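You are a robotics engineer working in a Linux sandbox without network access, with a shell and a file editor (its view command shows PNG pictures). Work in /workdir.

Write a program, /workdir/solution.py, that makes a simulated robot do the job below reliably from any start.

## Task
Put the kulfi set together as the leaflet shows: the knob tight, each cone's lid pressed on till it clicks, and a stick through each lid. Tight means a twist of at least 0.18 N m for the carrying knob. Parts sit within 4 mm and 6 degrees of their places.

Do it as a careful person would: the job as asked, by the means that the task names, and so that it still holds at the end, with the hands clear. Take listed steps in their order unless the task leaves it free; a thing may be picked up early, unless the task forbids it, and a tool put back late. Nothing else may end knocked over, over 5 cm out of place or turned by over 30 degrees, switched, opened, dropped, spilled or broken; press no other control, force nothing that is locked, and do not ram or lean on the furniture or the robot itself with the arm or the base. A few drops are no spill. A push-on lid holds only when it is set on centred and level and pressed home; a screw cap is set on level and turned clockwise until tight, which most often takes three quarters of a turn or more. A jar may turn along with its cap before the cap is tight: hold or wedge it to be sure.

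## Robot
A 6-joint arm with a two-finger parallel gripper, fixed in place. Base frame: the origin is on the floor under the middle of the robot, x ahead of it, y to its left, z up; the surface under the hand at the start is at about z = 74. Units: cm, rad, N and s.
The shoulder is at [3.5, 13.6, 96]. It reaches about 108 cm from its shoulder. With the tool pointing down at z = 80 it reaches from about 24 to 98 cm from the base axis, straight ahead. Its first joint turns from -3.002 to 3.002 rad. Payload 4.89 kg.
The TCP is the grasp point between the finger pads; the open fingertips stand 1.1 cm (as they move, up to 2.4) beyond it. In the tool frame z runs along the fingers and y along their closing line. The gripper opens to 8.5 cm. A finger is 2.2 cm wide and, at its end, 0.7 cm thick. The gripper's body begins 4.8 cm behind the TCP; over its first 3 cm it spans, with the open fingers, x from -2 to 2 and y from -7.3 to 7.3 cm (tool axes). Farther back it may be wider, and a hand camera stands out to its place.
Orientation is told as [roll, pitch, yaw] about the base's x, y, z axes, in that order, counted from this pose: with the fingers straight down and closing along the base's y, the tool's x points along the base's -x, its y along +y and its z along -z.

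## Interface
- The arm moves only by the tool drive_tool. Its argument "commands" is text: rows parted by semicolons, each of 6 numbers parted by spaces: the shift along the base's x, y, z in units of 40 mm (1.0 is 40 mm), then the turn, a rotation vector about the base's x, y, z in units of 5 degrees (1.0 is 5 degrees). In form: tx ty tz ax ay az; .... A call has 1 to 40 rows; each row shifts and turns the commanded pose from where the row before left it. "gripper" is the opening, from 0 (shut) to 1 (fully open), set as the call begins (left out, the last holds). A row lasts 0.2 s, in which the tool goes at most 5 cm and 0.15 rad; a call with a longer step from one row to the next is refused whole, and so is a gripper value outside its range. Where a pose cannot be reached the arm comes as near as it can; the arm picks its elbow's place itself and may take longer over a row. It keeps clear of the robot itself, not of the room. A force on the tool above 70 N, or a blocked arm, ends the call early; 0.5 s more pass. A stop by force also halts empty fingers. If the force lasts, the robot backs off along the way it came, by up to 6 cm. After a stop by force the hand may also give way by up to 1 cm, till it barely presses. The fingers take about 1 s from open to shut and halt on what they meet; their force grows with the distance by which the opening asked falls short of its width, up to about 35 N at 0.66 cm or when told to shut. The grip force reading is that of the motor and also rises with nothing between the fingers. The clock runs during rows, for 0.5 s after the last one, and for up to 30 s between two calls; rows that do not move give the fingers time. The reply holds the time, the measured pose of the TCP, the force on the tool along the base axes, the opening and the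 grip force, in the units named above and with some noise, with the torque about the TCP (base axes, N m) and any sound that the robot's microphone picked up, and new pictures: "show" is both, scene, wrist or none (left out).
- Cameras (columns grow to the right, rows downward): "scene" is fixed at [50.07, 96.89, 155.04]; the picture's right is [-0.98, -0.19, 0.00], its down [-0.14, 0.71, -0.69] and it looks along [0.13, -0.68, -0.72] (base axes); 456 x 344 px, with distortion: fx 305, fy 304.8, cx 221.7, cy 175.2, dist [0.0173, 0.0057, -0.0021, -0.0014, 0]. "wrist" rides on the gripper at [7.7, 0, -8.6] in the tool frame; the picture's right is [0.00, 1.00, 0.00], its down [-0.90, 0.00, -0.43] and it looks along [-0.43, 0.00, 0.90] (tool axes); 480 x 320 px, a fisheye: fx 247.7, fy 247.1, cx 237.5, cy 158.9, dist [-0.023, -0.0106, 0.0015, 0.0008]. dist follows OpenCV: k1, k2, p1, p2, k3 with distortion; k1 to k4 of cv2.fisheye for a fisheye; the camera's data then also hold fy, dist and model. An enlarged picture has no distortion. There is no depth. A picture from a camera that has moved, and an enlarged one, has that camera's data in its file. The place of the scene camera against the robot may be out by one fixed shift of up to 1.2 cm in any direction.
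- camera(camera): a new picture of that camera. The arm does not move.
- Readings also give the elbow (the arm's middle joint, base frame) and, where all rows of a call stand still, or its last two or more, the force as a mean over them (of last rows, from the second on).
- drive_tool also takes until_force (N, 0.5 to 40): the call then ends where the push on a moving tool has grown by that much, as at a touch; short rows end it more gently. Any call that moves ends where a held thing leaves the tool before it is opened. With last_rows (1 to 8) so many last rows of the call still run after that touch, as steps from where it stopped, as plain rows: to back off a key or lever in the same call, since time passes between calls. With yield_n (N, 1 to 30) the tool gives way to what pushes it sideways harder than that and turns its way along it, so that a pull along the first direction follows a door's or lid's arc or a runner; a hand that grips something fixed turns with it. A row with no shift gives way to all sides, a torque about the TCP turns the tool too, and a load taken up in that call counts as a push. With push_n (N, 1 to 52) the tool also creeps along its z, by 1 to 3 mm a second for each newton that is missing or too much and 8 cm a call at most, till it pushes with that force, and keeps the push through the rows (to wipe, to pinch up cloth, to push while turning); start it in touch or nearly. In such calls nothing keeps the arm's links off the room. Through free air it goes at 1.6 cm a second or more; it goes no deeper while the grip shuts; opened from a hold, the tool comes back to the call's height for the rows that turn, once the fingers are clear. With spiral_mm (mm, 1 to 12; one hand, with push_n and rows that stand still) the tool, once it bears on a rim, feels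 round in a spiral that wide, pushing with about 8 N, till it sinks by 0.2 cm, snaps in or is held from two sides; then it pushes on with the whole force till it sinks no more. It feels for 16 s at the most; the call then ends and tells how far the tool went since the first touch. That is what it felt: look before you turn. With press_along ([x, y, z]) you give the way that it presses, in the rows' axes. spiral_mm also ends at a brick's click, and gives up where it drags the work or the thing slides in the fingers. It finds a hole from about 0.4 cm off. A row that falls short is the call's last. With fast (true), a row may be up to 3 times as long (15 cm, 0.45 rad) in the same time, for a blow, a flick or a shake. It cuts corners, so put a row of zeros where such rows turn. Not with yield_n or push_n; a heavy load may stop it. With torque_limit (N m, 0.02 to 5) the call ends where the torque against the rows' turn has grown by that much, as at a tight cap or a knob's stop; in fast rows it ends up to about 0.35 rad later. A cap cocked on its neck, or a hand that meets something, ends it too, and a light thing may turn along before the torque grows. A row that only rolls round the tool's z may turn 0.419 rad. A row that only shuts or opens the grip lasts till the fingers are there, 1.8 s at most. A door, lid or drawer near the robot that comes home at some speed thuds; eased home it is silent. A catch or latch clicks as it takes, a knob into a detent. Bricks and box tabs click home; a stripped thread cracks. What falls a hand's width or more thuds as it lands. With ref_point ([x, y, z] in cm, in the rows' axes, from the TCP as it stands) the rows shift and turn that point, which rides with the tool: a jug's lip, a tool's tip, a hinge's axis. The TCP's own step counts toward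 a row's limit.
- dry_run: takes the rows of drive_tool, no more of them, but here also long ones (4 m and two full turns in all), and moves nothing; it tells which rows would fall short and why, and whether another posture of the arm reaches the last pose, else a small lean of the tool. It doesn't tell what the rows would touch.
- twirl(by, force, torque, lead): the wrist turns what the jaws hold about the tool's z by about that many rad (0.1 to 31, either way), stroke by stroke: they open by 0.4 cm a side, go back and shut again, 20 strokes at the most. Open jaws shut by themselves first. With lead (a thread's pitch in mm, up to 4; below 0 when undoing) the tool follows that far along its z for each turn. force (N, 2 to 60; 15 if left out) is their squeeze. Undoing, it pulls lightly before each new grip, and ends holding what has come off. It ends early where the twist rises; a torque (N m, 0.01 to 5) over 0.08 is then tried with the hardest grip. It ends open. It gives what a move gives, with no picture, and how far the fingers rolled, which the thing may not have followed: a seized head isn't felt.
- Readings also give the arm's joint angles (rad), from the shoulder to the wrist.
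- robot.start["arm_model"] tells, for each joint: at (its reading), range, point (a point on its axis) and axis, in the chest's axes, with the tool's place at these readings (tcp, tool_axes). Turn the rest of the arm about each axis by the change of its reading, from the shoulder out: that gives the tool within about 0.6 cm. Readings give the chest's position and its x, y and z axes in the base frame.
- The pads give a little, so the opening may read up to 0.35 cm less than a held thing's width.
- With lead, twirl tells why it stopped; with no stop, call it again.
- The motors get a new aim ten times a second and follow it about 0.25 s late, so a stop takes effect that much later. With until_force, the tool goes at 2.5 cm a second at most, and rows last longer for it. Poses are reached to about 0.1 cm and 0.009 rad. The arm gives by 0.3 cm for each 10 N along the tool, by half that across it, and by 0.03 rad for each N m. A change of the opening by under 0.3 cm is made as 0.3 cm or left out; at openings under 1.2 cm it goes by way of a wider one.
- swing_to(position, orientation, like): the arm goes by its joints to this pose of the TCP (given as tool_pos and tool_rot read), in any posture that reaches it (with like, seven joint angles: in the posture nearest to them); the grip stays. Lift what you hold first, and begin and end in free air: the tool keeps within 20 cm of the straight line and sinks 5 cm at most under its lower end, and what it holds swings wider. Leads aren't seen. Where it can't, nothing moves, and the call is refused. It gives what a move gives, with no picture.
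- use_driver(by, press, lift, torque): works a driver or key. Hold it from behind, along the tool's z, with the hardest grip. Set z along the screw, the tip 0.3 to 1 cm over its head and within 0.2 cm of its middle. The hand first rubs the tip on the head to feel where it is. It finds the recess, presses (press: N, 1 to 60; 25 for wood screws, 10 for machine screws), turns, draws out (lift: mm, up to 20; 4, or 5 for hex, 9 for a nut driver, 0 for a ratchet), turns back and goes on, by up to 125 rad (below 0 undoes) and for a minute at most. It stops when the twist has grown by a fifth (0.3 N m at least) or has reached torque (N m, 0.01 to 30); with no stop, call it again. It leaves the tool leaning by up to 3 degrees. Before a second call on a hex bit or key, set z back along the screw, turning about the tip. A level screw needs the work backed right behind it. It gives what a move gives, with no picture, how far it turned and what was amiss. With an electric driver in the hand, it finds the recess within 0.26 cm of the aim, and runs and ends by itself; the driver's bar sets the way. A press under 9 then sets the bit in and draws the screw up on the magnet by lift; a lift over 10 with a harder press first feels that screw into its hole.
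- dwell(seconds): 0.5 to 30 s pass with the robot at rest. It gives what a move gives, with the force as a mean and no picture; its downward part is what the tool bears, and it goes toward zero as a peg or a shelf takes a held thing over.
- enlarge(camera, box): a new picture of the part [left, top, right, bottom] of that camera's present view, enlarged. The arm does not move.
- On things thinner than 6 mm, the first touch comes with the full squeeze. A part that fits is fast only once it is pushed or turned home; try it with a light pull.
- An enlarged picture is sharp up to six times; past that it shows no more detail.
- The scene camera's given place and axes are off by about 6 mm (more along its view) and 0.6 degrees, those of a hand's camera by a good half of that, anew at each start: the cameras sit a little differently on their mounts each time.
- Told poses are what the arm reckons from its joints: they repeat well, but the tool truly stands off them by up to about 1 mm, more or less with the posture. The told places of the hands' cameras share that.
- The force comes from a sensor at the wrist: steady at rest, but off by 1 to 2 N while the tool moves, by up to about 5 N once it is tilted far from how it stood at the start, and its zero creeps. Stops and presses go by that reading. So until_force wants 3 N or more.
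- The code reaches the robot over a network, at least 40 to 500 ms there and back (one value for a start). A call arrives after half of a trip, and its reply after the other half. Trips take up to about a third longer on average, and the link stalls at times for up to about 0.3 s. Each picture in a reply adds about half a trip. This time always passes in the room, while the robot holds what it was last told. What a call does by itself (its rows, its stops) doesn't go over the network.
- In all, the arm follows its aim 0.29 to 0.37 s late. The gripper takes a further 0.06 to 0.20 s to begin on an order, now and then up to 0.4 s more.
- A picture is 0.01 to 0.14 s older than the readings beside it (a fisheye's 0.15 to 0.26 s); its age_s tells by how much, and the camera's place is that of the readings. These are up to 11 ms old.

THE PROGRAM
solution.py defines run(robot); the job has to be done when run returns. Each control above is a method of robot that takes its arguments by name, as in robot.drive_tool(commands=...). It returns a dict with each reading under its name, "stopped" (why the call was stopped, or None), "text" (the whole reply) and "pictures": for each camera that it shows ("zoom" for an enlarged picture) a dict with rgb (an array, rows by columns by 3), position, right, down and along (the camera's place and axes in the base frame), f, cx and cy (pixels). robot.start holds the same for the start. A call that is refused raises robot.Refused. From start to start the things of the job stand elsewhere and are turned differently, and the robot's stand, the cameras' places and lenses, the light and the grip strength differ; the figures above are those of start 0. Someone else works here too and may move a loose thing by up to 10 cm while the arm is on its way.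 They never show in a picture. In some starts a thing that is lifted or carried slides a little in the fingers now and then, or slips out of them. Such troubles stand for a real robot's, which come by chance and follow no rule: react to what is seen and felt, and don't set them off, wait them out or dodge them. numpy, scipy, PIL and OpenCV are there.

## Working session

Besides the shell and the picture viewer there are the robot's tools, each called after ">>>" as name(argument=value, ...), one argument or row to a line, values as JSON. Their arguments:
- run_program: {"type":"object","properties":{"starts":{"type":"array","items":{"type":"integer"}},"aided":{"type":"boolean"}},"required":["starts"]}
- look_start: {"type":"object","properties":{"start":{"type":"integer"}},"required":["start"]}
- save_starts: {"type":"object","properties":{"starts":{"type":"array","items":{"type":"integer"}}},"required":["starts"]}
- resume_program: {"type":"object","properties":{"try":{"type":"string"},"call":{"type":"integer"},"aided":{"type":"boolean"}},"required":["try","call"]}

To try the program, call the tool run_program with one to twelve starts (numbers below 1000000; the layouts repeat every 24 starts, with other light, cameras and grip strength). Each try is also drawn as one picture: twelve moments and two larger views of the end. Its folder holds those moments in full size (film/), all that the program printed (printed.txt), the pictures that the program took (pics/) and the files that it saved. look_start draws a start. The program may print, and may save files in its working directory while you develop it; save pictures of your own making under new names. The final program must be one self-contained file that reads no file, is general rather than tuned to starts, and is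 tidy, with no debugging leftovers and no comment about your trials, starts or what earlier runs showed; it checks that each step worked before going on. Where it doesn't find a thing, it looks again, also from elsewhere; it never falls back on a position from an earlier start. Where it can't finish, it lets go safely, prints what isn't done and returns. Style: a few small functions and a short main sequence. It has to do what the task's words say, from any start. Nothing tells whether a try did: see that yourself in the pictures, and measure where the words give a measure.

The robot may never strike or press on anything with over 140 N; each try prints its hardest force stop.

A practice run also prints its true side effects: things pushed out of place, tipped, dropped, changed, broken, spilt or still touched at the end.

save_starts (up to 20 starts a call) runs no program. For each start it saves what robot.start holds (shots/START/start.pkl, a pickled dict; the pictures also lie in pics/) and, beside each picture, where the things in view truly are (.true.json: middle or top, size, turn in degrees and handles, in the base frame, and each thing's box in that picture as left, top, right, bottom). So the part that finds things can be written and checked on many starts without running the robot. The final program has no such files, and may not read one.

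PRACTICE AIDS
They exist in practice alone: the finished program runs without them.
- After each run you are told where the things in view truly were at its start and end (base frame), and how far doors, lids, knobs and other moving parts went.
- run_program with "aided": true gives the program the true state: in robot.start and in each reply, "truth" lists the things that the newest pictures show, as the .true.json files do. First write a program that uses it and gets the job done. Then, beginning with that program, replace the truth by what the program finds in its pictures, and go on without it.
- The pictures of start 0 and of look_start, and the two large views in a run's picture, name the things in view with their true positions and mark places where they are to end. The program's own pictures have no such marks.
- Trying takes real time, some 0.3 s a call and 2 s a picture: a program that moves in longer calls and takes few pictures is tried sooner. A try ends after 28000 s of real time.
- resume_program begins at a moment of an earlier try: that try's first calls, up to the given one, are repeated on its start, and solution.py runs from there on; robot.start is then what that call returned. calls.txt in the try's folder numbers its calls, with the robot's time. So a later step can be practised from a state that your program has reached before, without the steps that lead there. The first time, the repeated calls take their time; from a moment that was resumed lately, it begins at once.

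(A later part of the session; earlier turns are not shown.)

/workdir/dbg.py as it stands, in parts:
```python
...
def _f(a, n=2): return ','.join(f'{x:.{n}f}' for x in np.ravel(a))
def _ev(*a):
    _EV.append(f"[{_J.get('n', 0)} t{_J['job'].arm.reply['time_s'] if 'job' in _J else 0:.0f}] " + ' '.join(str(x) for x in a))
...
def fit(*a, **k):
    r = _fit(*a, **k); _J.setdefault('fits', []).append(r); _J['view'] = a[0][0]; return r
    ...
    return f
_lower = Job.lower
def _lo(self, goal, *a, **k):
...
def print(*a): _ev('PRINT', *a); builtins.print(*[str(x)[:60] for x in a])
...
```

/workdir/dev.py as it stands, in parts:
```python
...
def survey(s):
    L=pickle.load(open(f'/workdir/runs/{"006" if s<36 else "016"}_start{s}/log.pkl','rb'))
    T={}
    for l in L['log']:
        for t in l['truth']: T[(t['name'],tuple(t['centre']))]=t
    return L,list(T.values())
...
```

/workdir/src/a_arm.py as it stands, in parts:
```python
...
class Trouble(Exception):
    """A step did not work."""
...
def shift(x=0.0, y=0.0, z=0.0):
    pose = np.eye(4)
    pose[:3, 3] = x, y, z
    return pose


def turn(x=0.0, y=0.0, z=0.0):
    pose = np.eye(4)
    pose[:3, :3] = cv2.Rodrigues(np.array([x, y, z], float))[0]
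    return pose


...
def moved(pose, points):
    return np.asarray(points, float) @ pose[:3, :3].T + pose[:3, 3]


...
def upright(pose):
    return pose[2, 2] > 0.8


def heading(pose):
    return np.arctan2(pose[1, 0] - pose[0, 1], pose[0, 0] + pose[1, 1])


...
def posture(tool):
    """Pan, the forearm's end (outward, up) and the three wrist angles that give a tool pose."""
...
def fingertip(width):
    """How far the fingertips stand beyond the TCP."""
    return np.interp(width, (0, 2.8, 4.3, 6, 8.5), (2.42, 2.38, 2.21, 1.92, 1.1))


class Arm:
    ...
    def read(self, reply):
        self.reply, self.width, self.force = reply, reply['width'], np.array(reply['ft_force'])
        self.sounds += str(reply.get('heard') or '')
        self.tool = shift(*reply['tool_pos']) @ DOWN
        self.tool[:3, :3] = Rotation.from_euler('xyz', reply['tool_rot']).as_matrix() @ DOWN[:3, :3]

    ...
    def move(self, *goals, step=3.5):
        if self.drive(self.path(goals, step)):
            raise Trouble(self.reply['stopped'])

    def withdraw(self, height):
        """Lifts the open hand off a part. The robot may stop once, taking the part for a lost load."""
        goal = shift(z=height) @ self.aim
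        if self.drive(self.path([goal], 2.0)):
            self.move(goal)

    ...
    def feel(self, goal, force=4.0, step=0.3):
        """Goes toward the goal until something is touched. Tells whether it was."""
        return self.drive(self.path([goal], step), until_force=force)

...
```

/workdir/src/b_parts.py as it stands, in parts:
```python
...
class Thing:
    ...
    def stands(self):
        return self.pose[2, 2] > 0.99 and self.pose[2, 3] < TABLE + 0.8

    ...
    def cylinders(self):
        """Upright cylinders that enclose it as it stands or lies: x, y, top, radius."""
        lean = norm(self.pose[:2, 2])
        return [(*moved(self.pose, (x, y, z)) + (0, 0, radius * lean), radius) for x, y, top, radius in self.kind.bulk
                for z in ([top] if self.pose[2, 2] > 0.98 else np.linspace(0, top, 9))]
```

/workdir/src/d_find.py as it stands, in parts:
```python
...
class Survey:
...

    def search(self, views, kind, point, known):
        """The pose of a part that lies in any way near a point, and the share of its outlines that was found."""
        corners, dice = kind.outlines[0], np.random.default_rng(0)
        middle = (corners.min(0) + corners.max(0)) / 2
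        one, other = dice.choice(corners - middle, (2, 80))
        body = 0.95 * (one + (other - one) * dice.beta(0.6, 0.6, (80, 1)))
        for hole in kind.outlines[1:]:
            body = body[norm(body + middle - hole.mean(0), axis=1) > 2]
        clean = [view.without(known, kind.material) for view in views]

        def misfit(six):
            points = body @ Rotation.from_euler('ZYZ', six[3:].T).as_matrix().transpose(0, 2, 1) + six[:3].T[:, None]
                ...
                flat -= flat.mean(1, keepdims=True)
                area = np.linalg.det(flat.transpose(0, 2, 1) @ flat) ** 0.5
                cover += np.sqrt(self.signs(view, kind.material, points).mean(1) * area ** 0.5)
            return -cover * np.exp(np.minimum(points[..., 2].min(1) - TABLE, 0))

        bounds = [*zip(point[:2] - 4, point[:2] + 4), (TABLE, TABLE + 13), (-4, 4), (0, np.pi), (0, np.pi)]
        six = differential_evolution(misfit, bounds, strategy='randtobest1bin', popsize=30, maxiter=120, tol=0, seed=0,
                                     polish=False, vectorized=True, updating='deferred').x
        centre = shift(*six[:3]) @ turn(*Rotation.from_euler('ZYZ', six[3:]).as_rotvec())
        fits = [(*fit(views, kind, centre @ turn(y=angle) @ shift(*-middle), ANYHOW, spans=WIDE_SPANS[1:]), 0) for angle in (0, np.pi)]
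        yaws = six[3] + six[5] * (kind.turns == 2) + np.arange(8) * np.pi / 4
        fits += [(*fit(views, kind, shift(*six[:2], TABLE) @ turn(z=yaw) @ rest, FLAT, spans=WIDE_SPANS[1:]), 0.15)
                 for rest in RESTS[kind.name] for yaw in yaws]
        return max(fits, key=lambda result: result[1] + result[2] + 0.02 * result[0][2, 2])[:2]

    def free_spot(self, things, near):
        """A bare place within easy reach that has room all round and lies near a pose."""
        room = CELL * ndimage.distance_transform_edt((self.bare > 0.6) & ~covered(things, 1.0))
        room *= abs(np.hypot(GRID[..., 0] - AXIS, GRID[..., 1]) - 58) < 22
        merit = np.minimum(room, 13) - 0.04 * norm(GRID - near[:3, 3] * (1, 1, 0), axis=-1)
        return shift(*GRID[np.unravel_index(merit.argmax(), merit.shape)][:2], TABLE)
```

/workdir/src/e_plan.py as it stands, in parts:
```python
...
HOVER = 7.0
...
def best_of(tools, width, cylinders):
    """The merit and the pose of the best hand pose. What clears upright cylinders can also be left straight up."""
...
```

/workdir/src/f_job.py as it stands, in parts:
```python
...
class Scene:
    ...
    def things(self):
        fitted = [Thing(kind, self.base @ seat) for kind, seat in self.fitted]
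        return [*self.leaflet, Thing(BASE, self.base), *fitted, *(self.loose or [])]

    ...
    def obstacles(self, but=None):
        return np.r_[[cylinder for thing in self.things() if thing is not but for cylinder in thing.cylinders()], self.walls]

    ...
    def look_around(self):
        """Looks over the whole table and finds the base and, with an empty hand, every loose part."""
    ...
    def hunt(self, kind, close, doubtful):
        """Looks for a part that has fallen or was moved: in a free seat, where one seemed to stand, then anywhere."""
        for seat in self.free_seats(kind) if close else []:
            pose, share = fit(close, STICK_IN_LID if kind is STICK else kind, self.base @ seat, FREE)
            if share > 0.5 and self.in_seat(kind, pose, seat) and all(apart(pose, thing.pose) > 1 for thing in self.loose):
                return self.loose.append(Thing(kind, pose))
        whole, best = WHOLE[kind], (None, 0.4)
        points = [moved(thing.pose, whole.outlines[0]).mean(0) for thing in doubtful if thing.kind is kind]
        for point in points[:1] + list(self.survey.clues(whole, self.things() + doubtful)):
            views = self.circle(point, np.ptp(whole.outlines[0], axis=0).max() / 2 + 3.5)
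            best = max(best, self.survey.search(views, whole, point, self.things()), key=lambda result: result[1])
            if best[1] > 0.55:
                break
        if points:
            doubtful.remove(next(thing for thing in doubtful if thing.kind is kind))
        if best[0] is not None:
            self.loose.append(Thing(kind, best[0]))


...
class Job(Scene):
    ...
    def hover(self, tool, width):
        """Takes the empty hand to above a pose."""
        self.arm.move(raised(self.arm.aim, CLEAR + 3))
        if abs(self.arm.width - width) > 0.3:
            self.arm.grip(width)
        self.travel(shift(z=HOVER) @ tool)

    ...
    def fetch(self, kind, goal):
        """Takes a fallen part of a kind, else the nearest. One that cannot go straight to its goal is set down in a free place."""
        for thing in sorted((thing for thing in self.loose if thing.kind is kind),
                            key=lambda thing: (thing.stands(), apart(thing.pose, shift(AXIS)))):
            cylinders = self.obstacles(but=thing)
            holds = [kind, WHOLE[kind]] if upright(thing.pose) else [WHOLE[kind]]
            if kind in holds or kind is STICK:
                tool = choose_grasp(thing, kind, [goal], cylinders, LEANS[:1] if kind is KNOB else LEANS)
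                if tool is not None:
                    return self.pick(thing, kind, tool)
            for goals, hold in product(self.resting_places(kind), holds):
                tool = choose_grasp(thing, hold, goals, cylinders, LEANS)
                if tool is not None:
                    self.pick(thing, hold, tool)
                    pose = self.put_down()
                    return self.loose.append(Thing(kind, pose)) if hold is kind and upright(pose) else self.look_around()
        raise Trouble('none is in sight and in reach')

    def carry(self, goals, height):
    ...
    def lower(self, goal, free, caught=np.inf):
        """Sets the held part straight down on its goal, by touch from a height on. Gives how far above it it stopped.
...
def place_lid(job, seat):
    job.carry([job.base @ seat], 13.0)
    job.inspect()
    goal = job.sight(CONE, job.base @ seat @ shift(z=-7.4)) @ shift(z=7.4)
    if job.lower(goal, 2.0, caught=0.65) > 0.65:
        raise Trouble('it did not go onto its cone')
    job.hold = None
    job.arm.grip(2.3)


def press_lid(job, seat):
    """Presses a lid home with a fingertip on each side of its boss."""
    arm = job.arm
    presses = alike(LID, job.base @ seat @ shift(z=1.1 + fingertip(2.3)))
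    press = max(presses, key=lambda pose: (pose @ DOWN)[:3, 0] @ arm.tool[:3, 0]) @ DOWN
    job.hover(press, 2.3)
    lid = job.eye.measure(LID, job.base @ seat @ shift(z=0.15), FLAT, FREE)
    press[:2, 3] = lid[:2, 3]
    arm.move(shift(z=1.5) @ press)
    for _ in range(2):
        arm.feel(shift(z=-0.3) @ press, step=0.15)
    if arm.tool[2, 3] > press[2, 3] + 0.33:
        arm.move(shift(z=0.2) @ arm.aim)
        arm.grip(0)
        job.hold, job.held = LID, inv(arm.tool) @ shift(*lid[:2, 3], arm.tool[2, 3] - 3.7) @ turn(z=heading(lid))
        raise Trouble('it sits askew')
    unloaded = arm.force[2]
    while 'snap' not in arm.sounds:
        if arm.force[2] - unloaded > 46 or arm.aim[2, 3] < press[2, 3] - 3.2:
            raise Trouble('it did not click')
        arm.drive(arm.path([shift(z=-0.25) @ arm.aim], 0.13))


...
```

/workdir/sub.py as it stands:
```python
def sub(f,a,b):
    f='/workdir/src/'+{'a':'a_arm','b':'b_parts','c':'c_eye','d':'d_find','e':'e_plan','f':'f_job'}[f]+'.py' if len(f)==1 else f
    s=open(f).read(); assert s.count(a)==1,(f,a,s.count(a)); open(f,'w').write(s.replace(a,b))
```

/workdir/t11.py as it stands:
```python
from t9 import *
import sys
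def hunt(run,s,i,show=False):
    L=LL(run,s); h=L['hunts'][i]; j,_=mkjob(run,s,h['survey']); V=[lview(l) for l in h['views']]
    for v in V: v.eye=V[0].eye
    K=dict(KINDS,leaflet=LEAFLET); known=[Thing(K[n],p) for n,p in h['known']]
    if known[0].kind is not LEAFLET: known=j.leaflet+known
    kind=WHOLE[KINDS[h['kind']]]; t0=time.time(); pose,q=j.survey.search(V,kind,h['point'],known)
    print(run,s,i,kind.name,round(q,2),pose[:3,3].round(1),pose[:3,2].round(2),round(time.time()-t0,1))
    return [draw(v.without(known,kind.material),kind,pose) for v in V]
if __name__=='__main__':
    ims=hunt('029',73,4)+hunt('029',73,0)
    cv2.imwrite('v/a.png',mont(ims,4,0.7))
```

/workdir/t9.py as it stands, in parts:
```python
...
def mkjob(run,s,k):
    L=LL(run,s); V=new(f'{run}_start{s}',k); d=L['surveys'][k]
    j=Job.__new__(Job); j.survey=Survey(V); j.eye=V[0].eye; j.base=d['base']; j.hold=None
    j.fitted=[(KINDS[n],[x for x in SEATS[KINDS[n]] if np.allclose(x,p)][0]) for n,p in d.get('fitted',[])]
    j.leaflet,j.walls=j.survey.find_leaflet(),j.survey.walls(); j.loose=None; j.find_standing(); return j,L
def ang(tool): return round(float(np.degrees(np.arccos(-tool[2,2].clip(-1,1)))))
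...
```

```bash
cd /workdir; cp -r src src_v2; python3 - <<'E'
from sub import sub
# search: standing hypotheses, sliding along the axis
sub('d','''    def search(self, views, kind, point, known):
        """The pose of a part that lies in any way near a point, and the share of its outlines that was found."""
        corners, dice = kind.outlines[0], np.random.default_rng(0)
''','''    def rough_pose(self, views, kind, point, known):
        """The pose near a point in which a part covers the most of its material in some pictures."""
        corners, dice = kind.outlines[0], np.random.default_rng(0)
''')
s=open('src/d_find.py').read()
a=s.index("        centre = shift(*six[:3])"); b=s.index("    def free_spot(")
s=s[:a]+'''        return [shift(*six[:3]) @ turn(*Rotation.from_euler('ZYZ', six[3:]).as_rotvec()) @ turn(y=flip) @ shift(*-middle)
                for flip in (0, np.pi)]

    def search(self, views, kind, point, known):
        """The pose of a part that stands or lies in any way near a point, and the share of its outlines that was found."""
        whole = WHOLE[kind]
        poses = self.rough_pose(views, whole, point, known)
        middle = (poses[0][:3, 3] + poses[1][:3, 3]) / 2
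        yaw = heading(poses[0]) if kind is RACK else np.arctan2(poses[0][1, 2], poses[0][0, 2])
        guesses = [(whole, pose, ANYHOW) for pose in poses]
        guesses += [(whole, shift(*middle[:2], TABLE) @ turn(z=yaw + k * np.pi / 4) @ rest, FLAT)
                    for rest in RESTS[kind.name] for k in range(8)]
        guesses += [(STICK_IN_BLOCK, shift(*point[:2], TABLE + 0.5), LEANING) if kind is STICK else (kind, shift(*point[:2], TABLE), FLAT)]

        def best(guesses):
            fits = [(look, *fit(views, look, pose, slack, spans=WIDE_SPANS[1:]), slack) for look, pose, slack in guesses]
            return max(fits, key=lambda result: result[2] + 0.15 * (result[3] is not ANYHOW) + 0.02 * result[1][2, 2])

        look, pose, share, slack = best(guesses)
        if look is WHOLE[STICK]:
            look, pose, share, slack = best((look, pose @ shift(z=along), slack) for along in np.arange(-4.5, 5, 1.5))
        return pose, share

'''+s[b:]
s=s.replace("def rough_pose(","def rough_poses(").replace("self.rough_pose(","self.rough_poses(").replace('"""The pose near a point in which a part covers the most of its material in some pictures."""','"""The pose near a point in which a part covers the most of its material in some pictures, both ways round."""')
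open('src/d_find.py','w').write(s)
sub('f',"self.survey.search(views, whole, point, self.things())","self.survey.search(views, kind, point, self.things())")
sub('f',"points = [moved(thing.pose, whole.outlines[0]).mean(0) for thing in doubtful if thing.kind is kind]","points = [moved(thing.pose, (0, 0, whole.outlines[0][:, 2].max() / 2)) for thing in doubtful if thing.kind is kind]")
# drag
open('src/e_plan.py','a').write('''

def choose_drag(thing, cylinders):
    """The shift that takes a lying part most into the open, and the pose of the shut hand on top of the part, or None."""
    hold, own = WHOLE[thing.kind], np.array(thing.cylinders())
    outward = turn(z=np.arctan2(thing.pose[1, 3], thing.pose[0, 3] - AXIS))

    def openness(way):
        gaps = [norm(own[:, None, :2] + way[:2] * share - cylinders[:, :2], axis=2) - cylinders[:, 3] for share in (0.3, 0.6, 1)]
        return sum(min(each.min(), 8) for each in gaps) - 0.2 * way @ outward[:, 0]

    way = max((turn(z=k * np.pi / 8) @ (5, 0, 0, 0) for k in range(16)), key=openness)
    tops = [(thing.pose @ shift(z=hold.grip) @ handle)[:3, 3] + (0, 0, hold.width / 2) for handle in hold.handles]
    tools = [shift(*top) @ outward @ turn(y=-lean) @ turn(z=k * np.pi / 6) @ DOWN @ shift(z=-fingertip(0))
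             for top in tops for lean in (0, 0.3, 0.6) for k in range(12)]
    return shift(*way[:3]), best_of(tools, 0, np.r_[cylinders, cylinders - way / 2, cylinders - way])[1]
''')
sub('f','''                    return self.loose.append(Thing(kind, pose)) if hold is kind and upright(pose) else self.look_around()
        raise Trouble('none is in sight and in reach')
''','''                    return self.loose.append(Thing(kind, pose)) if upright(pose) else self.look_around()
            if not thing.stands() and self.drag(thing):
                return self.look_around()
        raise Trouble('none is in sight and in reach')

    def drag(self, thing):
        """Draws a lying part into the open with the fingertips on top of it. Tells whether there was room for that."""
        way, tool = choose_drag(thing, self.obstacles(but=thing))
        if tool is not None:
            self.hover(tool, 0)
            self.arm.move(shift(z=1.5) @ tool)
            self.arm.feel(shift(z=-0.8) @ tool)
            self.arm.feel(way @ shift(z=-0.15) @ self.arm.aim, force=15.0)
            self.arm.withdraw(HOVER)
        return tool is not None
''')
sub('f','''    if job.lower(goal, 2.0, caught=0.65) > 0.65:
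        raise Trouble('it did not go onto its cone')
''','''    for twist in (0, 0.11, -0.06, 0.05):  # a lid that catches on the rim is lifted and set on anew
        height = job.lower(goal @ turn(z=twist), 1.5, caught=0.7)
        if height < 0.3:
            break
    if height > 0.7:
        raise Trouble('it did not go onto its cone')
''')
sub('f',"if arm.tool[2, 3] > press[2, 3] + 0.33:","if arm.tool[2, 3] > press[2, 3] + 0.33 and 'snap' not in arm.sounds:")
sub('/workdir/dbg.py',"_lower = Job.lower","""_drag = Job.drag
def _dr(self, thing):
    r = _drag(self, thing); _ev('PRINT drag', thing.kind.name, _f(thing.pose[:3, 3], 1), r, _f(self.arm.tool[:3, 3], 1)); return r
Job.drag = _dr
_lower = Job.lower""")
sub('/workdir/t11.py',"kind=WHOLE[KINDS[h['kind']]]; t0=time.time(); pose,q=j.survey.search(V,kind,h['point'],known)","kind=KINDS[h['kind']]; t0=time.time(); pose,q=j.survey.search(V,kind,h['point'],known); kind=WHOLE[kind]")
E
cat > t12.py <<'E'
from t11 import *
for a in [('031',79,0),('031',79,1),('031',79,7),('031',80,1),('031',80,2),('031',80,8),('031',84,7),('031',84,34),('031',85,5),('031',86,0),('031',89,0),('031',89,18),('031',89,29),('031',83,0),('031',87,1),('029',73,4),('028',64,0)]: hunt(*a)
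j,L=mkjob('031',83,1); j.loose=[t for t in j.loose if t.kind is not KNOB]
way,tool=choose_drag(Thing(KNOB,L['hunts'][0]['result'][0]),j.obstacles()); print(way[:2,3],tool[:3,3],ang(tool),posture(tool))
E
python3 t12.py
```

```text
031 79 0 stick 0.89 [81.4 48.  74.5] [-0.06 -0.04  1.  ] 2.1
031 79 1 stick 0.78 [81.1 47.9 77.4] [-0.05 -0.04  1.  ] 2.1
031 79 7 stick 0.99 [78.6 19.3 74.2] [0.19 0.98 0.  ] 2.1
031 80 1 cone 1.0 [54.6 37.8 74. ] [0. 0. 1.] 2.2
031 80 2 cone 0.19 [76.8 44.3 75.2] [-0.76 -0.64  0.1 ] 2.3
031 80 8 cone 0.26 [31.8 31.8 75.2] [-0.17  0.98  0.1 ] 2.7
031 84 7 cone 1.0 [60.7 44.  74. ] [0. 0. 1.] 2.4
031 84 34 stick 0.34 [78.3 31.5 74.5] [-0.03 -0.04  1.  ] 2.1
031 85 5 stick 1.0 [67.8  2.  74.2] [-0.97  0.25  0.  ] 2.2
031 86 0 cone 1.0 [36.1 11.3 74. ] [0. 0. 1.] 2.3
031 89 0 rack 0.96 [58.3 60.3 74. ] [0. 0. 1.] 2.5
031 89 18 cone 0.34 [73.2 47.8 76.6] [0.42 0.86 0.29] 2.2
031 89 29 stick 0.82 [77.1 56.5 74.5] [0.05 0.   1.  ] 1.9
031 83 0 knob 0.9 [94.3  1.5 75.5] [-0.41  0.91  0.  ] 2.0
031 87 1 knob 0.96 [36.2 38.2 74. ] [0. 0. 1.] 2.1
029 73 4 cone 0.63 [83.6 24.2 75.2] [0.27 0.96 0.1 ] 2.1
028 64 0 rack 0.95 [64.6 22.7 77.9] [-0.51  0.13  0.85] 2.5
[-0. -5.] [93.513  3.233 79.46 ] 0 [ -0.116  76.557 103.66    0.      0.     -1.438]
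```

```bash
cd /workdir && ls && wc -l src/*.py
```

```text
c1.py
dbg.py
dev.py
e1.py
e2.py
e3.py
e4.py
e5.py
e6.py
e7.py
e8.py
ev.py
fix1.npy
geo.py
lib0.py
m1.py
m2.py
mk.py
mont.py
pics
runs
shots
showlog.py
sl.py
solution.py
src
src_v1
src_v2
start0
sub.py
sv.py
t1.py
t10.py
t11.py
t12.py
t13.py
t14.py
t15.py
t2.py
t3.py
t4.py
t5.py
t6.py
t7.py
t8.py
t9.py
v
  163 src/a_arm.py
  111 src/b_parts.py
  189 src/c_eye.py
  161 src/d_find.py
   95 src/e_plan.py
  470 src/f_job.py
 1189 total
```

```bash
cd /workdir && cat src/a_arm.py src/b_parts.py src/c_eye.py
```

```text
"""Puts the kulfi set together: rack, knob, six cones, six lids, six sticks. Units: cm, rad, N."""
from contextlib import suppress
from copy import copy
from dataclasses import dataclass, replace
from itertools import product

import cv2
import numpy as np
from numpy.linalg import inv, norm
from scipy import ndimage
from scipy.optimize import differential_evolution
from scipy.spatial.transform import Rotation

TABLE = 74.0
DOWN = np.diag([-1.0, 1.0, -1.0, 1.0])  # the tool's axes with the fingers straight down


class Trouble(Exception):
    """A step did not work."""


# ---------------------------------------------------------------- poses, as 4 x 4 matrices

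def shift(x=0.0, y=0.0, z=0.0):
    pose = np.eye(4)
    pose[:3, 3] = x, y, z
    return pose


def turn(x=0.0, y=0.0, z=0.0):
    pose = np.eye(4)
    pose[:3, :3] = cv2.Rodrigues(np.array([x, y, z], float))[0]
    return pose


def nudge(six):
    return shift(*six[:3]) @ turn(*six[3:])


def gap(start, end):
    """The shift and the rotation vector, in base axes, from one pose to another."""
    return np.r_[end[:3, 3] - start[:3, 3], Rotation.from_matrix(end[:3, :3] @ start[:3, :3].T).as_rotvec()]


def moved(pose, points):
    return np.asarray(points, float) @ pose[:3, :3].T + pose[:3, 3]


def apart(one, other):
    return norm(one[:2, 3] - other[:2, 3])


def upright(pose):
    return pose[2, 2] > 0.8


def heading(pose):
    return np.arctan2(pose[1, 0] - pose[0, 1], pose[0, 0] + pose[1, 1])


# ---------------------------------------------------------------- the arm

AXIS, SHOULDER, REACH = 6.0, 96.0, 80.9      # first joint's x, shoulder's z, usable length of both long links
SIDE, WRIST, HAND = 13.3, 10.0, 24.2         # the wrist's offsets, out to the TCP


def posture(tool):
    """Pan, the forearm's end (outward, up) and the three wrist angles that give a tool pose."""
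    x, y, z = moved(tool, (0, 0, -HAND)) - (AXIS, 0, 0)
    out = np.sqrt(max(x * x + y * y - SIDE ** 2, 0))
    pan = np.arctan2(y, x) - np.arctan2(SIDE, out)
    pitch, side, spin = Rotation.from_matrix((turn(z=-pan) @ tool @ DOWN)[:3, :3]).as_euler('YXZ')
    return np.array([pan, out - WRIST * np.cos(pitch), z + WRIST * np.sin(pitch), pitch, side, spin])


def tool_pose(pan, out, up, pitch, side, spin):
    return (shift(AXIS) @ turn(z=pan) @ shift(out, SIDE, up) @ turn(y=pitch) @ shift(WRIST)
            @ turn(x=side) @ turn(z=spin) @ shift(z=-HAND) @ DOWN)


def reachable(tool):
    _, out, up, pitch, side, spin = posture(tool)
    return out > 18 and np.hypot(out, up - SHOULDER) < REACH and max(abs(pitch), abs(side)) < 1.3 and abs(spin) < 2.9


def raised(tool, height):
    """The pose lifted to a height, and drawn in as far as the arm's reach needs."""
    joints = posture(shift(z=max(height - tool[2, 3], 0)) @ tool)
    joints[1] = min(joints[1], np.sqrt(REACH ** 2 - (joints[2] - SHOULDER) ** 2))
    return tool_pose(*joints)


def fingertip(width):
    """How far the fingertips stand beyond the TCP."""
    return np.interp(width, (0, 2.8, 4.3, 6, 8.5), (2.42, 2.38, 2.21, 1.92, 1.1))


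class Arm:
    """Moves the hand and keeps the last readings."""

    def __init__(self, robot):
        self.robot, self.sounds = robot, ''
        self.read(robot.start)
        self.aim = self.tool

    def read(self, reply):
        self.reply, self.width, self.force = reply, reply['width'], np.array(reply['ft_force'])
        self.sounds += str(reply.get('heard') or '')
        self.tool = shift(*reply['tool_pos']) @ DOWN
        self.tool[:3, :3] = Rotation.from_euler('xyz', reply['tool_rot']).as_matrix() @ DOWN[:3, :3]

    def drive(self, path, rest=2, **options):
        """Runs through close poses, then rests for some rows. Tells whether it was stopped."""
        path = [self.aim, *path]
        rows = [gap(a, b) / np.repeat((4, np.radians(5)), 3) for a, b in zip(path, path[1:])] + [np.zeros(6)] * rest
        for first in range(0, len(rows), 40):
            text = ';'.join(' '.join(f'{value:.5f}' for value in row) for row in rows[first:first + 40])
            self.read(self.robot.drive_tool(commands=text, **options))
            if self.reply['stopped']:
                self.aim = self.tool
                return True
        self.aim = path[-1]
        if norm(self.force) < 6:  # unloaded, the measured pose shows where the commanded one lies
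            error = gap(self.aim, self.tool)
            error /= 3 if norm(error[:3]) < 0.6 else 1
            self.aim = shift(*error[:3]) @ self.aim @ turn(*self.aim[:3, :3].T @ error[3:])
        return False

    def path(self, goals, step):
        poses = [self.aim]
        for goal in goals:
            start, end = posture(poses[-1]), posture(goal)
            swing = abs(end - start)[[0, 3, 4, 5]]
            length = max(norm(gap(poses[-1], goal)[:3]), swing @ (85, 26, 24, 0) + norm((end - start)[1:3]))
            count = int(max(length / step, swing.sum() / 0.14)) + 1
            poses += [tool_pose(*joints) for joints in np.linspace(start, end, count + 1)[1:]]
        return poses[1:]

    def move(self, *goals, step=3.5):
        if self.drive(self.path(goals, step)):
            raise Trouble(self.reply['stopped'])

    def withdraw(self, height):
        """Lifts the open hand off a part. The robot may stop once, taking the part for a lost load."""
        goal = shift(z=height) @ self.aim
        if self.drive(self.path([goal], 2.0)):
            self.move(goal)

    def travel(self, goal, height):
        """Goes up to a height, across, and down to the goal."""
        self.move(raised(self.aim, height), raised(goal, height), goal)

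    def feel(self, goal, force=4.0, step=0.3):
        """Goes toward the goal until something is touched. Tells whether it was."""
        return self.drive(self.path([goal], step), until_force=force)

    def spiral(self):
        """Feels round for a hole with a light push downward."""
        self.drive([], rest=1, push_n=8, spiral_mm=4, press_along=[0, 0, -1])
        self.aim = self.tool

    def grip(self, width):
        self.drive([], rest=4, gripper=min(width / 8.5, 1))


# ---------------------------------------------------------------- the parts, each with its foot at z = 0

def ring(radius, z, x=0.0, y=0.0):
    angles = np.linspace(0, 2 * np.pi, 32, endpoint=False)
    return np.c_[x + radius * np.cos(angles), y + radius * np.sin(angles), np.full(32, z)]


def plate(length, width, corner, z):
    return np.vstack([ring(corner, z, i * (length / 2 - corner), j * (width / 2 - corner))
                      for i, j in product((-1, 1), (-1, 1))])


# How well a pixel fits a material, from log(green / red), log(green / blue) and log(green),
# each counted from the table top's own, which takes out the light and the camera's colour cast.
MATERIALS = {
    'table': lambda a, b, light: np.minimum(1.7 - abs(b + 0.4 * a + 0.02) / 0.08, 2.2 - abs(a + 0.05) / 0.14),
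    'steel': lambda a, b, light: 1.1 - np.hypot(a - 0.48, b + 0.12) / 0.45,
    'dark': lambda a, b, light: np.minimum(1.4 - np.hypot(a - 0.5, b + 0.14) / 0.25, 2 - light / 0.35),
    'shade': lambda a, b, light: 0.7 - light / 1.5,
    'teal': lambda a, b, light: (a - 0.35) / 0.75,
    'orange': lambda a, b, light: np.minimum((b + 0.4 * a) / np.clip(0.7 - 0.6 * light, 0.25, 0.7),
                                             (0.2 + 0.45 * np.maximum(light, 0) - a) / 0.15),
    'wood': lambda a, b, light: np.minimum(2 - abs(b + 0.4 * a - 0.25) / 0.11, 2.2 - abs(a - 0.2) / 0.1),
    'bamboo': lambda a, b, light: 1.25 - np.hypot(a - 0.3, b - 0.36) / 0.31,
}


@dataclass(frozen=True, eq=False)
class Kind:
    name: str
    material: str         # what lies inside its outlines
    outlines: list        # corner points of convex bodies: the first is solid, the others are holes in it
    bulk: list            # upright cylinders that enclose it: x, y, top, radius
    turns: int = 24       # in how many directions it is the same
    grip: float = 0.0     # the height at which it is gripped
    handles: tuple = (np.eye(4),)  # the places for the fingers, from that point
    pad: float = 0.0      # how far beyond the TCP that point is to lie
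    floor: float = 0.15   # how far the fingertips stay above its lowest point
    width: float = 0.0    # how wide it is there
    opening: float = 0.0  # how far the fingers open for it


HOLES = [(0, -4.4), (0, 4.4), (-6.2, -4.4), (6.2, -4.4), (-6.2, 4.4), (6.2, 4.4)]
SOCKETS = list(product((-4, 0, 4), (-2, 2)))

BASE = Kind('base', 'steel', [plate(20.8, 16.8, 1.9, 0.82)],
            [(x, y, 1.0, 5.5) for x, y in HOLES] + [(0, 0, 10.3, 1.0)], turns=2)
LEAFLET = Kind('leaflet', 'steel', [np.array([(x, y, 1.88 * x) for x in (0, 15.8) for y in (-21, 21)])],
               [(x + 2, y, 1.88 * end, 2.0) for x, end in ((0, 1), (1, 2), (2, 4), (4, 7), (7, 11), (11, 16))
                for y in np.linspace(-19.5, 19.5, 27)], turns=1)
BLOCK = Kind('block', 'wood', [np.r_[plate(12, 6.4, 0.6, 0), plate(12, 6.4, 0.6, 3)]],
             [(x, y, 3.0, 2.0) for x in (-4.4, -1.5, 1.5, 4.4) for y in (-1.6, 1.6)], turns=2)
RACK = Kind('rack', 'teal', [np.r_[plate(19.66, 15.64, 2.0, 3.9), plate(19.66, 15.64, 2.0, 4.2)]]
            + [ring(1.85, 4.05, x, y) for x, y in HOLES], [(x, y, 4.2, 4.6) for x, y in HOLES] + [(0, 0, 7.9, 1.3)],
            turns=2, grip=6.6, handles=(np.eye(4), turn(z=np.pi / 2)), pad=0.8, width=2.25, opening=5.5)
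KNOB = Kind('knob', 'steel', [np.r_[ring(1.53, 0.72), ring(1.53, 2.75), ring(1.3, 3.0)]], [(0, 0, 3.0, 1.6)],
            grip=2.1, pad=1.2, width=3.0, opening=5.0)
CONE = Kind('cone', 'shade', [ring(2.05, 8.2)], [(0, 0, 7.9, 2.2)], grip=8.0, pad=0.0, width=4.2, opening=6.0)
LID = Kind('lid', 'orange', [np.r_[ring(2.5, 0), ring(2.5, 0.95), ring(2.35, 1.1)]],
           [(0, 0, 1.1, 2.6), (0, 0, 2.0, 0.7)], grip=1.6, pad=2.0, floor=1.2, width=1.4, opening=3.0)
STICK = Kind('stick', 'bamboo', [np.r_[ring(0.1, 0), ring(0.2, 0.15), ring(0.2, 14)]], [(0, 0, 14, 0.5)],
             grip=12.7, pad=0.5, floor=-0.1, width=0.4, opening=2.2)
STICK_IN_BLOCK = replace(STICK, outlines=[np.r_[ring(0.2, 2.5), ring(0.2, 14)]])
STICK_IN_LID = replace(STICK, outlines=[np.r_[ring(0.2, 9.0), ring(0.2, 14)]])

# Each part's whole outline, and how it is gripped when it has fallen over or is hard to reach.
WHOLE = {
    LEAFLET: replace(LEAFLET, outlines=[np.array([(x, y, slope * x) for x in np.linspace(0, 16, 9)
                                                  for y in np.linspace(-21, 21, 9) for slope in (0, 1.88)])]),
    RACK: replace(RACK, grip=4.05, width=3.2, opening=4.6,
                  handles=[shift(x, y) @ turn(z=np.pi / 2) for x in (-3.1, 3.1) for y in (-4.4, 4.4)]),
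    KNOB: replace(KNOB, outlines=[np.r_[ring(0.8, 0), KNOB.outlines[0]]], grip=1.85, opening=4.4),
    CONE: replace(CONE, material='steel', outlines=[np.r_[ring(1.25, 0), ring(2.05, 8.2)]], grip=6.0,
                  handles=[shift(z=z) for z in (0, -1.8, -3.6)], pad=1.0, width=3.7, opening=5.0),
    LID: replace(LID, outlines=[np.r_[LID.outlines[0], ring(0.7, 2.0)]], grip=0.55, pad=1.2, floor=0.15, width=5.1, opening=6.6),
    STICK: replace(STICK, grip=7.0, handles=[shift(z=z) for z in (0, -3, 3, -5.7, 5.7)]),
}


def lying(middle, height, angle):
    return shift(-middle, 0, height) @ turn(y=np.radians(angle))


# How each part can rest on the table: upright, on its side, upside down.
RESTS = {'rack': [np.eye(4)], 'knob': [np.eye(4), lying(1.5, 1.54, 90), lying(0, 3.0, 180)],
         'cone': [np.eye(4), lying(4.1, 1.2, 84.4), lying(0, 8.2, 180)],
         'lid': [np.eye(4), lying(1.0, 2.55, 90), lying(0, 2.0, 180)], 'stick': [lying(7.0, 0.2, 90)]}

# Where each part's foot belongs, from the foot of the base.
SEATS = {RACK: [shift(z=1.0)], KNOB: [shift(z=8.9)], CONE: [shift(x, y, 1.0) for x, y in HOLES],
         LID: [shift(x, y, 8.4) for x, y in HOLES], STICK: [shift(x, y, 1.4) for x, y in HOLES]}


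@dataclass(eq=False)
class Thing:
    kind: Kind
    pose: np.ndarray

    def stands(self):
        return self.pose[2, 2] > 0.99 and self.pose[2, 3] < TABLE + 0.8

    def lowest(self):
        return min(self.pose[2, 3], moved(self.pose, WHOLE[self.kind].outlines[0])[:, 2].min())

    def cylinders(self):
        """Upright cylinders that enclose it as it stands or lies: x, y, top, radius."""
        lean = norm(self.pose[:2, 2])
        return [(*moved(self.pose, (x, y, z)) + (0, 0, radius * lean), radius) for x, y, top, radius in self.kind.bulk
                for z in ([top] if self.pose[2, 2] > 0.98 else np.linspace(0, top, 9))]


# ---------------------------------------------------------------- measuring in the wrist camera's pictures

def camera_pose(picture):
    pose = shift(*picture['position'])
    pose[:3, :3] = Rotation.from_matrix(np.c_[picture['right'], picture['down'], picture['along']]).as_matrix()
    return pose


def pixels(picture, points):
    """Where points, given in the camera's axes, lie in its picture."""
    x, y, z = np.moveaxis(points, -1, 0)
    scale = 1 / np.maximum(z, 1e-3)
    if picture.get('model') == 'fisheye':
        off = np.hypot(x, y) + 1e-9
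        angle = np.arctan2(off, z)
        scale = angle * np.polyval([*picture['dist'][::-1], 1], angle ** 2) / off
    return picture['cx'] + picture['f'] * scale * x, picture['cy'] + picture.get('fy', picture['f']) * scale * y


def silhouette(corners):
    """Points on a convex body's outline, closer where it bends, with the outward normals, in the camera's axes."""
    loop = corners[cv2.convexHull((corners[:, :2] / corners[:, 2:]).astype(np.float32), returnPoints=False)[:, 0]]
    sides = np.roll(loop, -1, 0) - loop
    ends = np.r_[0, np.cumsum(norm(sides, axis=1) ** 0.7)]
    along = np.interp(np.linspace(0, ends[-1], int(ends[-1] * 2) + 24, endpoint=False), ends, range(len(ends)))
    side = along.astype(int)
    points = loop[side] + sides[side] * (along - side)[:, None]
    normals = np.cross(sides[side], points)
    return points, normals / norm(normals, axis=1, keepdims=True)


class View:
    """One picture of the wrist camera."""

    def __init__(self, eye, picture):
        self.eye, self.picture, self.maps = eye, picture, {}
        self.tool, self.width, self.told = eye.arm.tool, eye.arm.width, camera_pose(picture)

    @property
    def camera(self):
        return self.told @ self.eye.mount

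    def likeness(self, material, points):
        """How much like a material the picture is, from 0 to 1, at points in the camera's axes."""
        if material not in self.maps:
            rgb = cv2.GaussianBlur(self.picture['rgb'].astype(np.float32), (0, 0), 0.7)
            red, green, blue = np.moveaxis(np.log((rgb + 8) / (self.eye.table_colour + 8)), -1, 0)
            self.maps[material] = np.clip(MATERIALS[material](green - red, green - blue, green), 0, 1)
        return ndimage.map_coordinates(self.maps[material], pixels(self.picture, points)[::-1], order=1, mode='nearest')

    def shows(self, points):
        """Which points, in the camera's axes, are in the picture and not behind the fingers."""
        column, row = pixels(self.picture, points)
        rows, columns = self.picture['rgb'].shape[:2]
        inside = (column > 2) & (column < columns - 3) & (row > 2) & (row < rows - 3)
        inside &= points[..., 2] > 0.55 * norm(points, axis=-1)
        mount = inv(self.tool) @ self.camera
        (x, y, z), (x0, _, z0) = np.moveaxis(moved(mount, points), -1, 0), mount[:3, 3]
        share = np.minimum((fingertip(self.width) + 0.15 - z0) / np.maximum(z - z0, 1e-3), 1)
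        x, y = x0 + share * (x - x0), share * y
        return inside & ~((x < 1.3) & ((abs(y) > self.width / 2 - 0.1) | (x < -5)))

    def without(self, things, material):
        """A copy in which the leaflet, and those of some things that are of a material, look like the table.

        The things are given from the lowest up.
        """
        view, rgb = copy(self), self.picture['rgb'].copy()
        for thing in things:
            kind = WHOLE.get(thing.kind, thing.kind)
            mask = np.zeros(rgb.shape[:2], np.uint8)
            for index, corners in enumerate(kind.outlines):
                points = moved(inv(self.camera) @ thing.pose, corners)
                points = points[points[:, 2] > 0.2 * norm(points, axis=1)]
                if len(points):
                    cv2.fillConvexPoly(mask, cv2.convexHull(np.int32(np.c_[pixels(self.picture, points)])), int(index == 0))
            if kind.material == material or thing.kind is LEAFLET:
                rgb[ndimage.binary_dilation(mask, iterations=int(self.picture['f'] / 80))] = self.eye.table_colour
            else:
                rgb[mask > 0] = self.picture['rgb'][mask > 0]
        view.picture, view.maps = {**self.picture, 'rgb': rgb}, {}
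        return view

    def edges(self, kind, pose, span):
        """Points of a part's outline, the normals of the planes in which edges are seen near them, and their strength."""
        found = []
        for index, corners in enumerate(kind.outlines):
            points, normals = silhouette(moved(inv(self.camera) @ pose, corners))
            pixel = np.median(norm(points, axis=1)) / self.picture['f']
            offsets = np.linspace(-1, 1, 41) * max(span, 3 * pixel)
            spacing = offsets[1] - offsets[0]
            profile = self.likeness(kind.material, points[:, None] + offsets[:, None] * normals[:, None])
            blur = max(pixel, spacing, 0.02) / spacing
            fall = ndimage.gaussian_filter1d(profile, blur, order=1, mode='nearest') * blur * (3 if index else -3)
            best = np.clip((fall * np.exp(-(offsets / offsets[0]) ** 2)).argmax(1), 1, 39)
            before, strength, after = (fall[np.arange(len(best)), best + k] for k in (-1, 0, 1))
            offset = offsets[best] + spacing * np.clip((after - before) / (4 * strength - 2 * (before + after) + 1e-9), -1, 1)
            planes = normals - points * (offset / (points ** 2).sum(1))[:, None]
            found.append(np.c_[points, planes, strength, np.full(len(best), pixel)][self.shows(points)])
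        found = np.vstack(found)
        return found[:, :3], found[:, 3:6], found[:, 6], found[:, 7]


def fit(views, kind, guess, slack, mount_slack=(0,) * 6, spans=(0.9, 0.6, 0.3, 0.15, 0.12)):
    """Fits a part's outlines to the pictures. Gives its pose and the share of the outlines that was found.

    The slacks tell how far the part (about its grip point) and the camera's mount may be out in shift
    and turn. A last unknown takes up the blur, which makes all edges seem a little wider.
    """
    eye, frame = views[0].eye, shift(*moved(guess, (0, 0, kind.grip)))
    mount, slack, change, pose = eye.mount, np.r_[slack, mount_slack, 0.015], np.zeros(13), guess
    for span in spans:
        rows, misses, clear, near = [], [], [], []
        for view in views:
            points, planes, strength, pixel = view.edges(kind, pose, span)
            to_frame = inv(frame @ nudge((change * slack)[:6])) @ view.camera
            facing = planes @ to_frame[:3, :3].T
            rows.append(np.c_[facing, np.cross(moved(to_frame, points), facing),
                              -planes, -np.cross(points, planes), np.ones(len(points))])
            misses.append((planes * points).sum(1) + change[12] * slack[12])
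            clear.append(strength > 0.12)
            near.append(np.maximum(1.2 * pixel, 0.09))
        rows, misses, clear, near = (np.concatenate(each) for each in (rows, misses, clear, near))
        rows, rest, start = rows * slack, misses, change
        for scale in np.geomspace(span, span / 3, 6):
            weighted = rows.T * clear / (1 + (rest / scale) ** 2) ** 2 / scale ** 2
            change = np.linalg.solve(weighted @ rows + np.eye(13), weighted @ (rows @ start - misses))
            rest = misses + rows @ (change - start)
        pose = frame @ nudge((change * slack)[:6]) @ inv(frame) @ guess
        eye.mount = mount @ nudge((change * slack)[6:12])
    return pose, (clear & (abs(rest) < near)).sum() / max(len(rest), 20)


FLAT = (1, 1, 0, 0, 0, 0.1)                 # the slack of a thing that rests at a known height
LEANING = (0.3, 0.3, 0, 0.04, 0.04, 0)      # of one that may also lean
FREE = (0.5, 0.5, 0.4, 0.1, 0.1, 0.05)      # of one that may also stand high
SWINGING = (0.15, 0.15, 0, 0.1, 0.1, 0)     # of a stick in the fingers
ANYHOW = (1, 1, 1, 0.3, 0.3, 0.3)           # of one that has fallen
WIDE_SPANS = (2.0, 1.3, 0.9, 0.6, 0.3, 0.2, 0.12)


class Eye:
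    """The wrist camera."""

    def __init__(self, arm):
        self.arm, self.mount, self.table_colour = arm, np.eye(4), None
        self.lens = arm.robot.start['pictures']['wrist']
        self.on_tool = inv(arm.tool) @ camera_pose(self.lens)

    def wide(self):
        return View(self, self.arm.robot.camera(camera='wrist')['pictures']['wrist'])

    def zoom(self, points):
        """An enlarged picture of some points and a margin round them."""
        points = moved(inv(self.arm.tool @ self.on_tool), points)
        corners = np.c_[pixels(self.lens, points)]
        margin = 1.5 * self.lens['f'] / norm(points, axis=1).min()
        size = self.lens['rgb'].shape[1::-1]
        box = np.clip([corners.min(0) - margin, corners.max(0) + margin], 0, size).astype(int)
        if min(box[1] - box[0]) < 20:
            raise Trouble('the place to look at is out of sight')
        return View(self, self.arm.robot.enlarge(camera='wrist', box=box.ravel().tolist())['pictures']['zoom'])

    def measure(self, kind, guess, *slacks, least=0.3, others=()):
        """Looks closely at a part and gives its pose. A later slack counts only where it fits clearly better."""
        view = self.zoom(moved(guess, kind.outlines[0]))
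        starts = [(guess, WIDE_SPANS)] + [(pose, WIDE_SPANS[3:]) for pose in (guess, *others)]
        fits = [(*fit([view], kind, pose, slack, spans=spans), 0.08 * rank)
                for rank, slack in enumerate(slacks) for pose, spans in starts[::-1]]
        pose, share, _ = max(fits, key=lambda result: result[1] - result[2])
        if share < least:
            raise Trouble(f'the {kind.name} is not where it was expected')
        return pose

    def calibrate(self, pose):
        """Looks at the base from all round to learn how the camera sits on the hand. Gives the base's pose."""
        x, y = pose[:2, 3]
        views = []
        for spin, height, side in ((0, 30, -9), (0, 30, 9), (1.6, 22, 0), (0, 18, 0), (-1.6, 22, 0), (-2.5, 28, 0)):
            goal = shift(x, y, TABLE) @ turn(z=np.arctan2(y, x - AXIS) + spin) @ shift(1, side) @ DOWN
            self.arm.travel(raised(goal, TABLE + height), TABLE + 18)
            views.append(self.zoom(moved(pose, BASE.outlines[0])))
        pose, share = fit(views, BASE, pose, FLAT, mount_slack=(0.5,) * 3 + (0.01,) * 3, spans=WIDE_SPANS[1:])
        if share < 0.7:
            self.mount = np.eye(4)
            raise Trouble('the pictures of the base do not agree')
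        return pose
```

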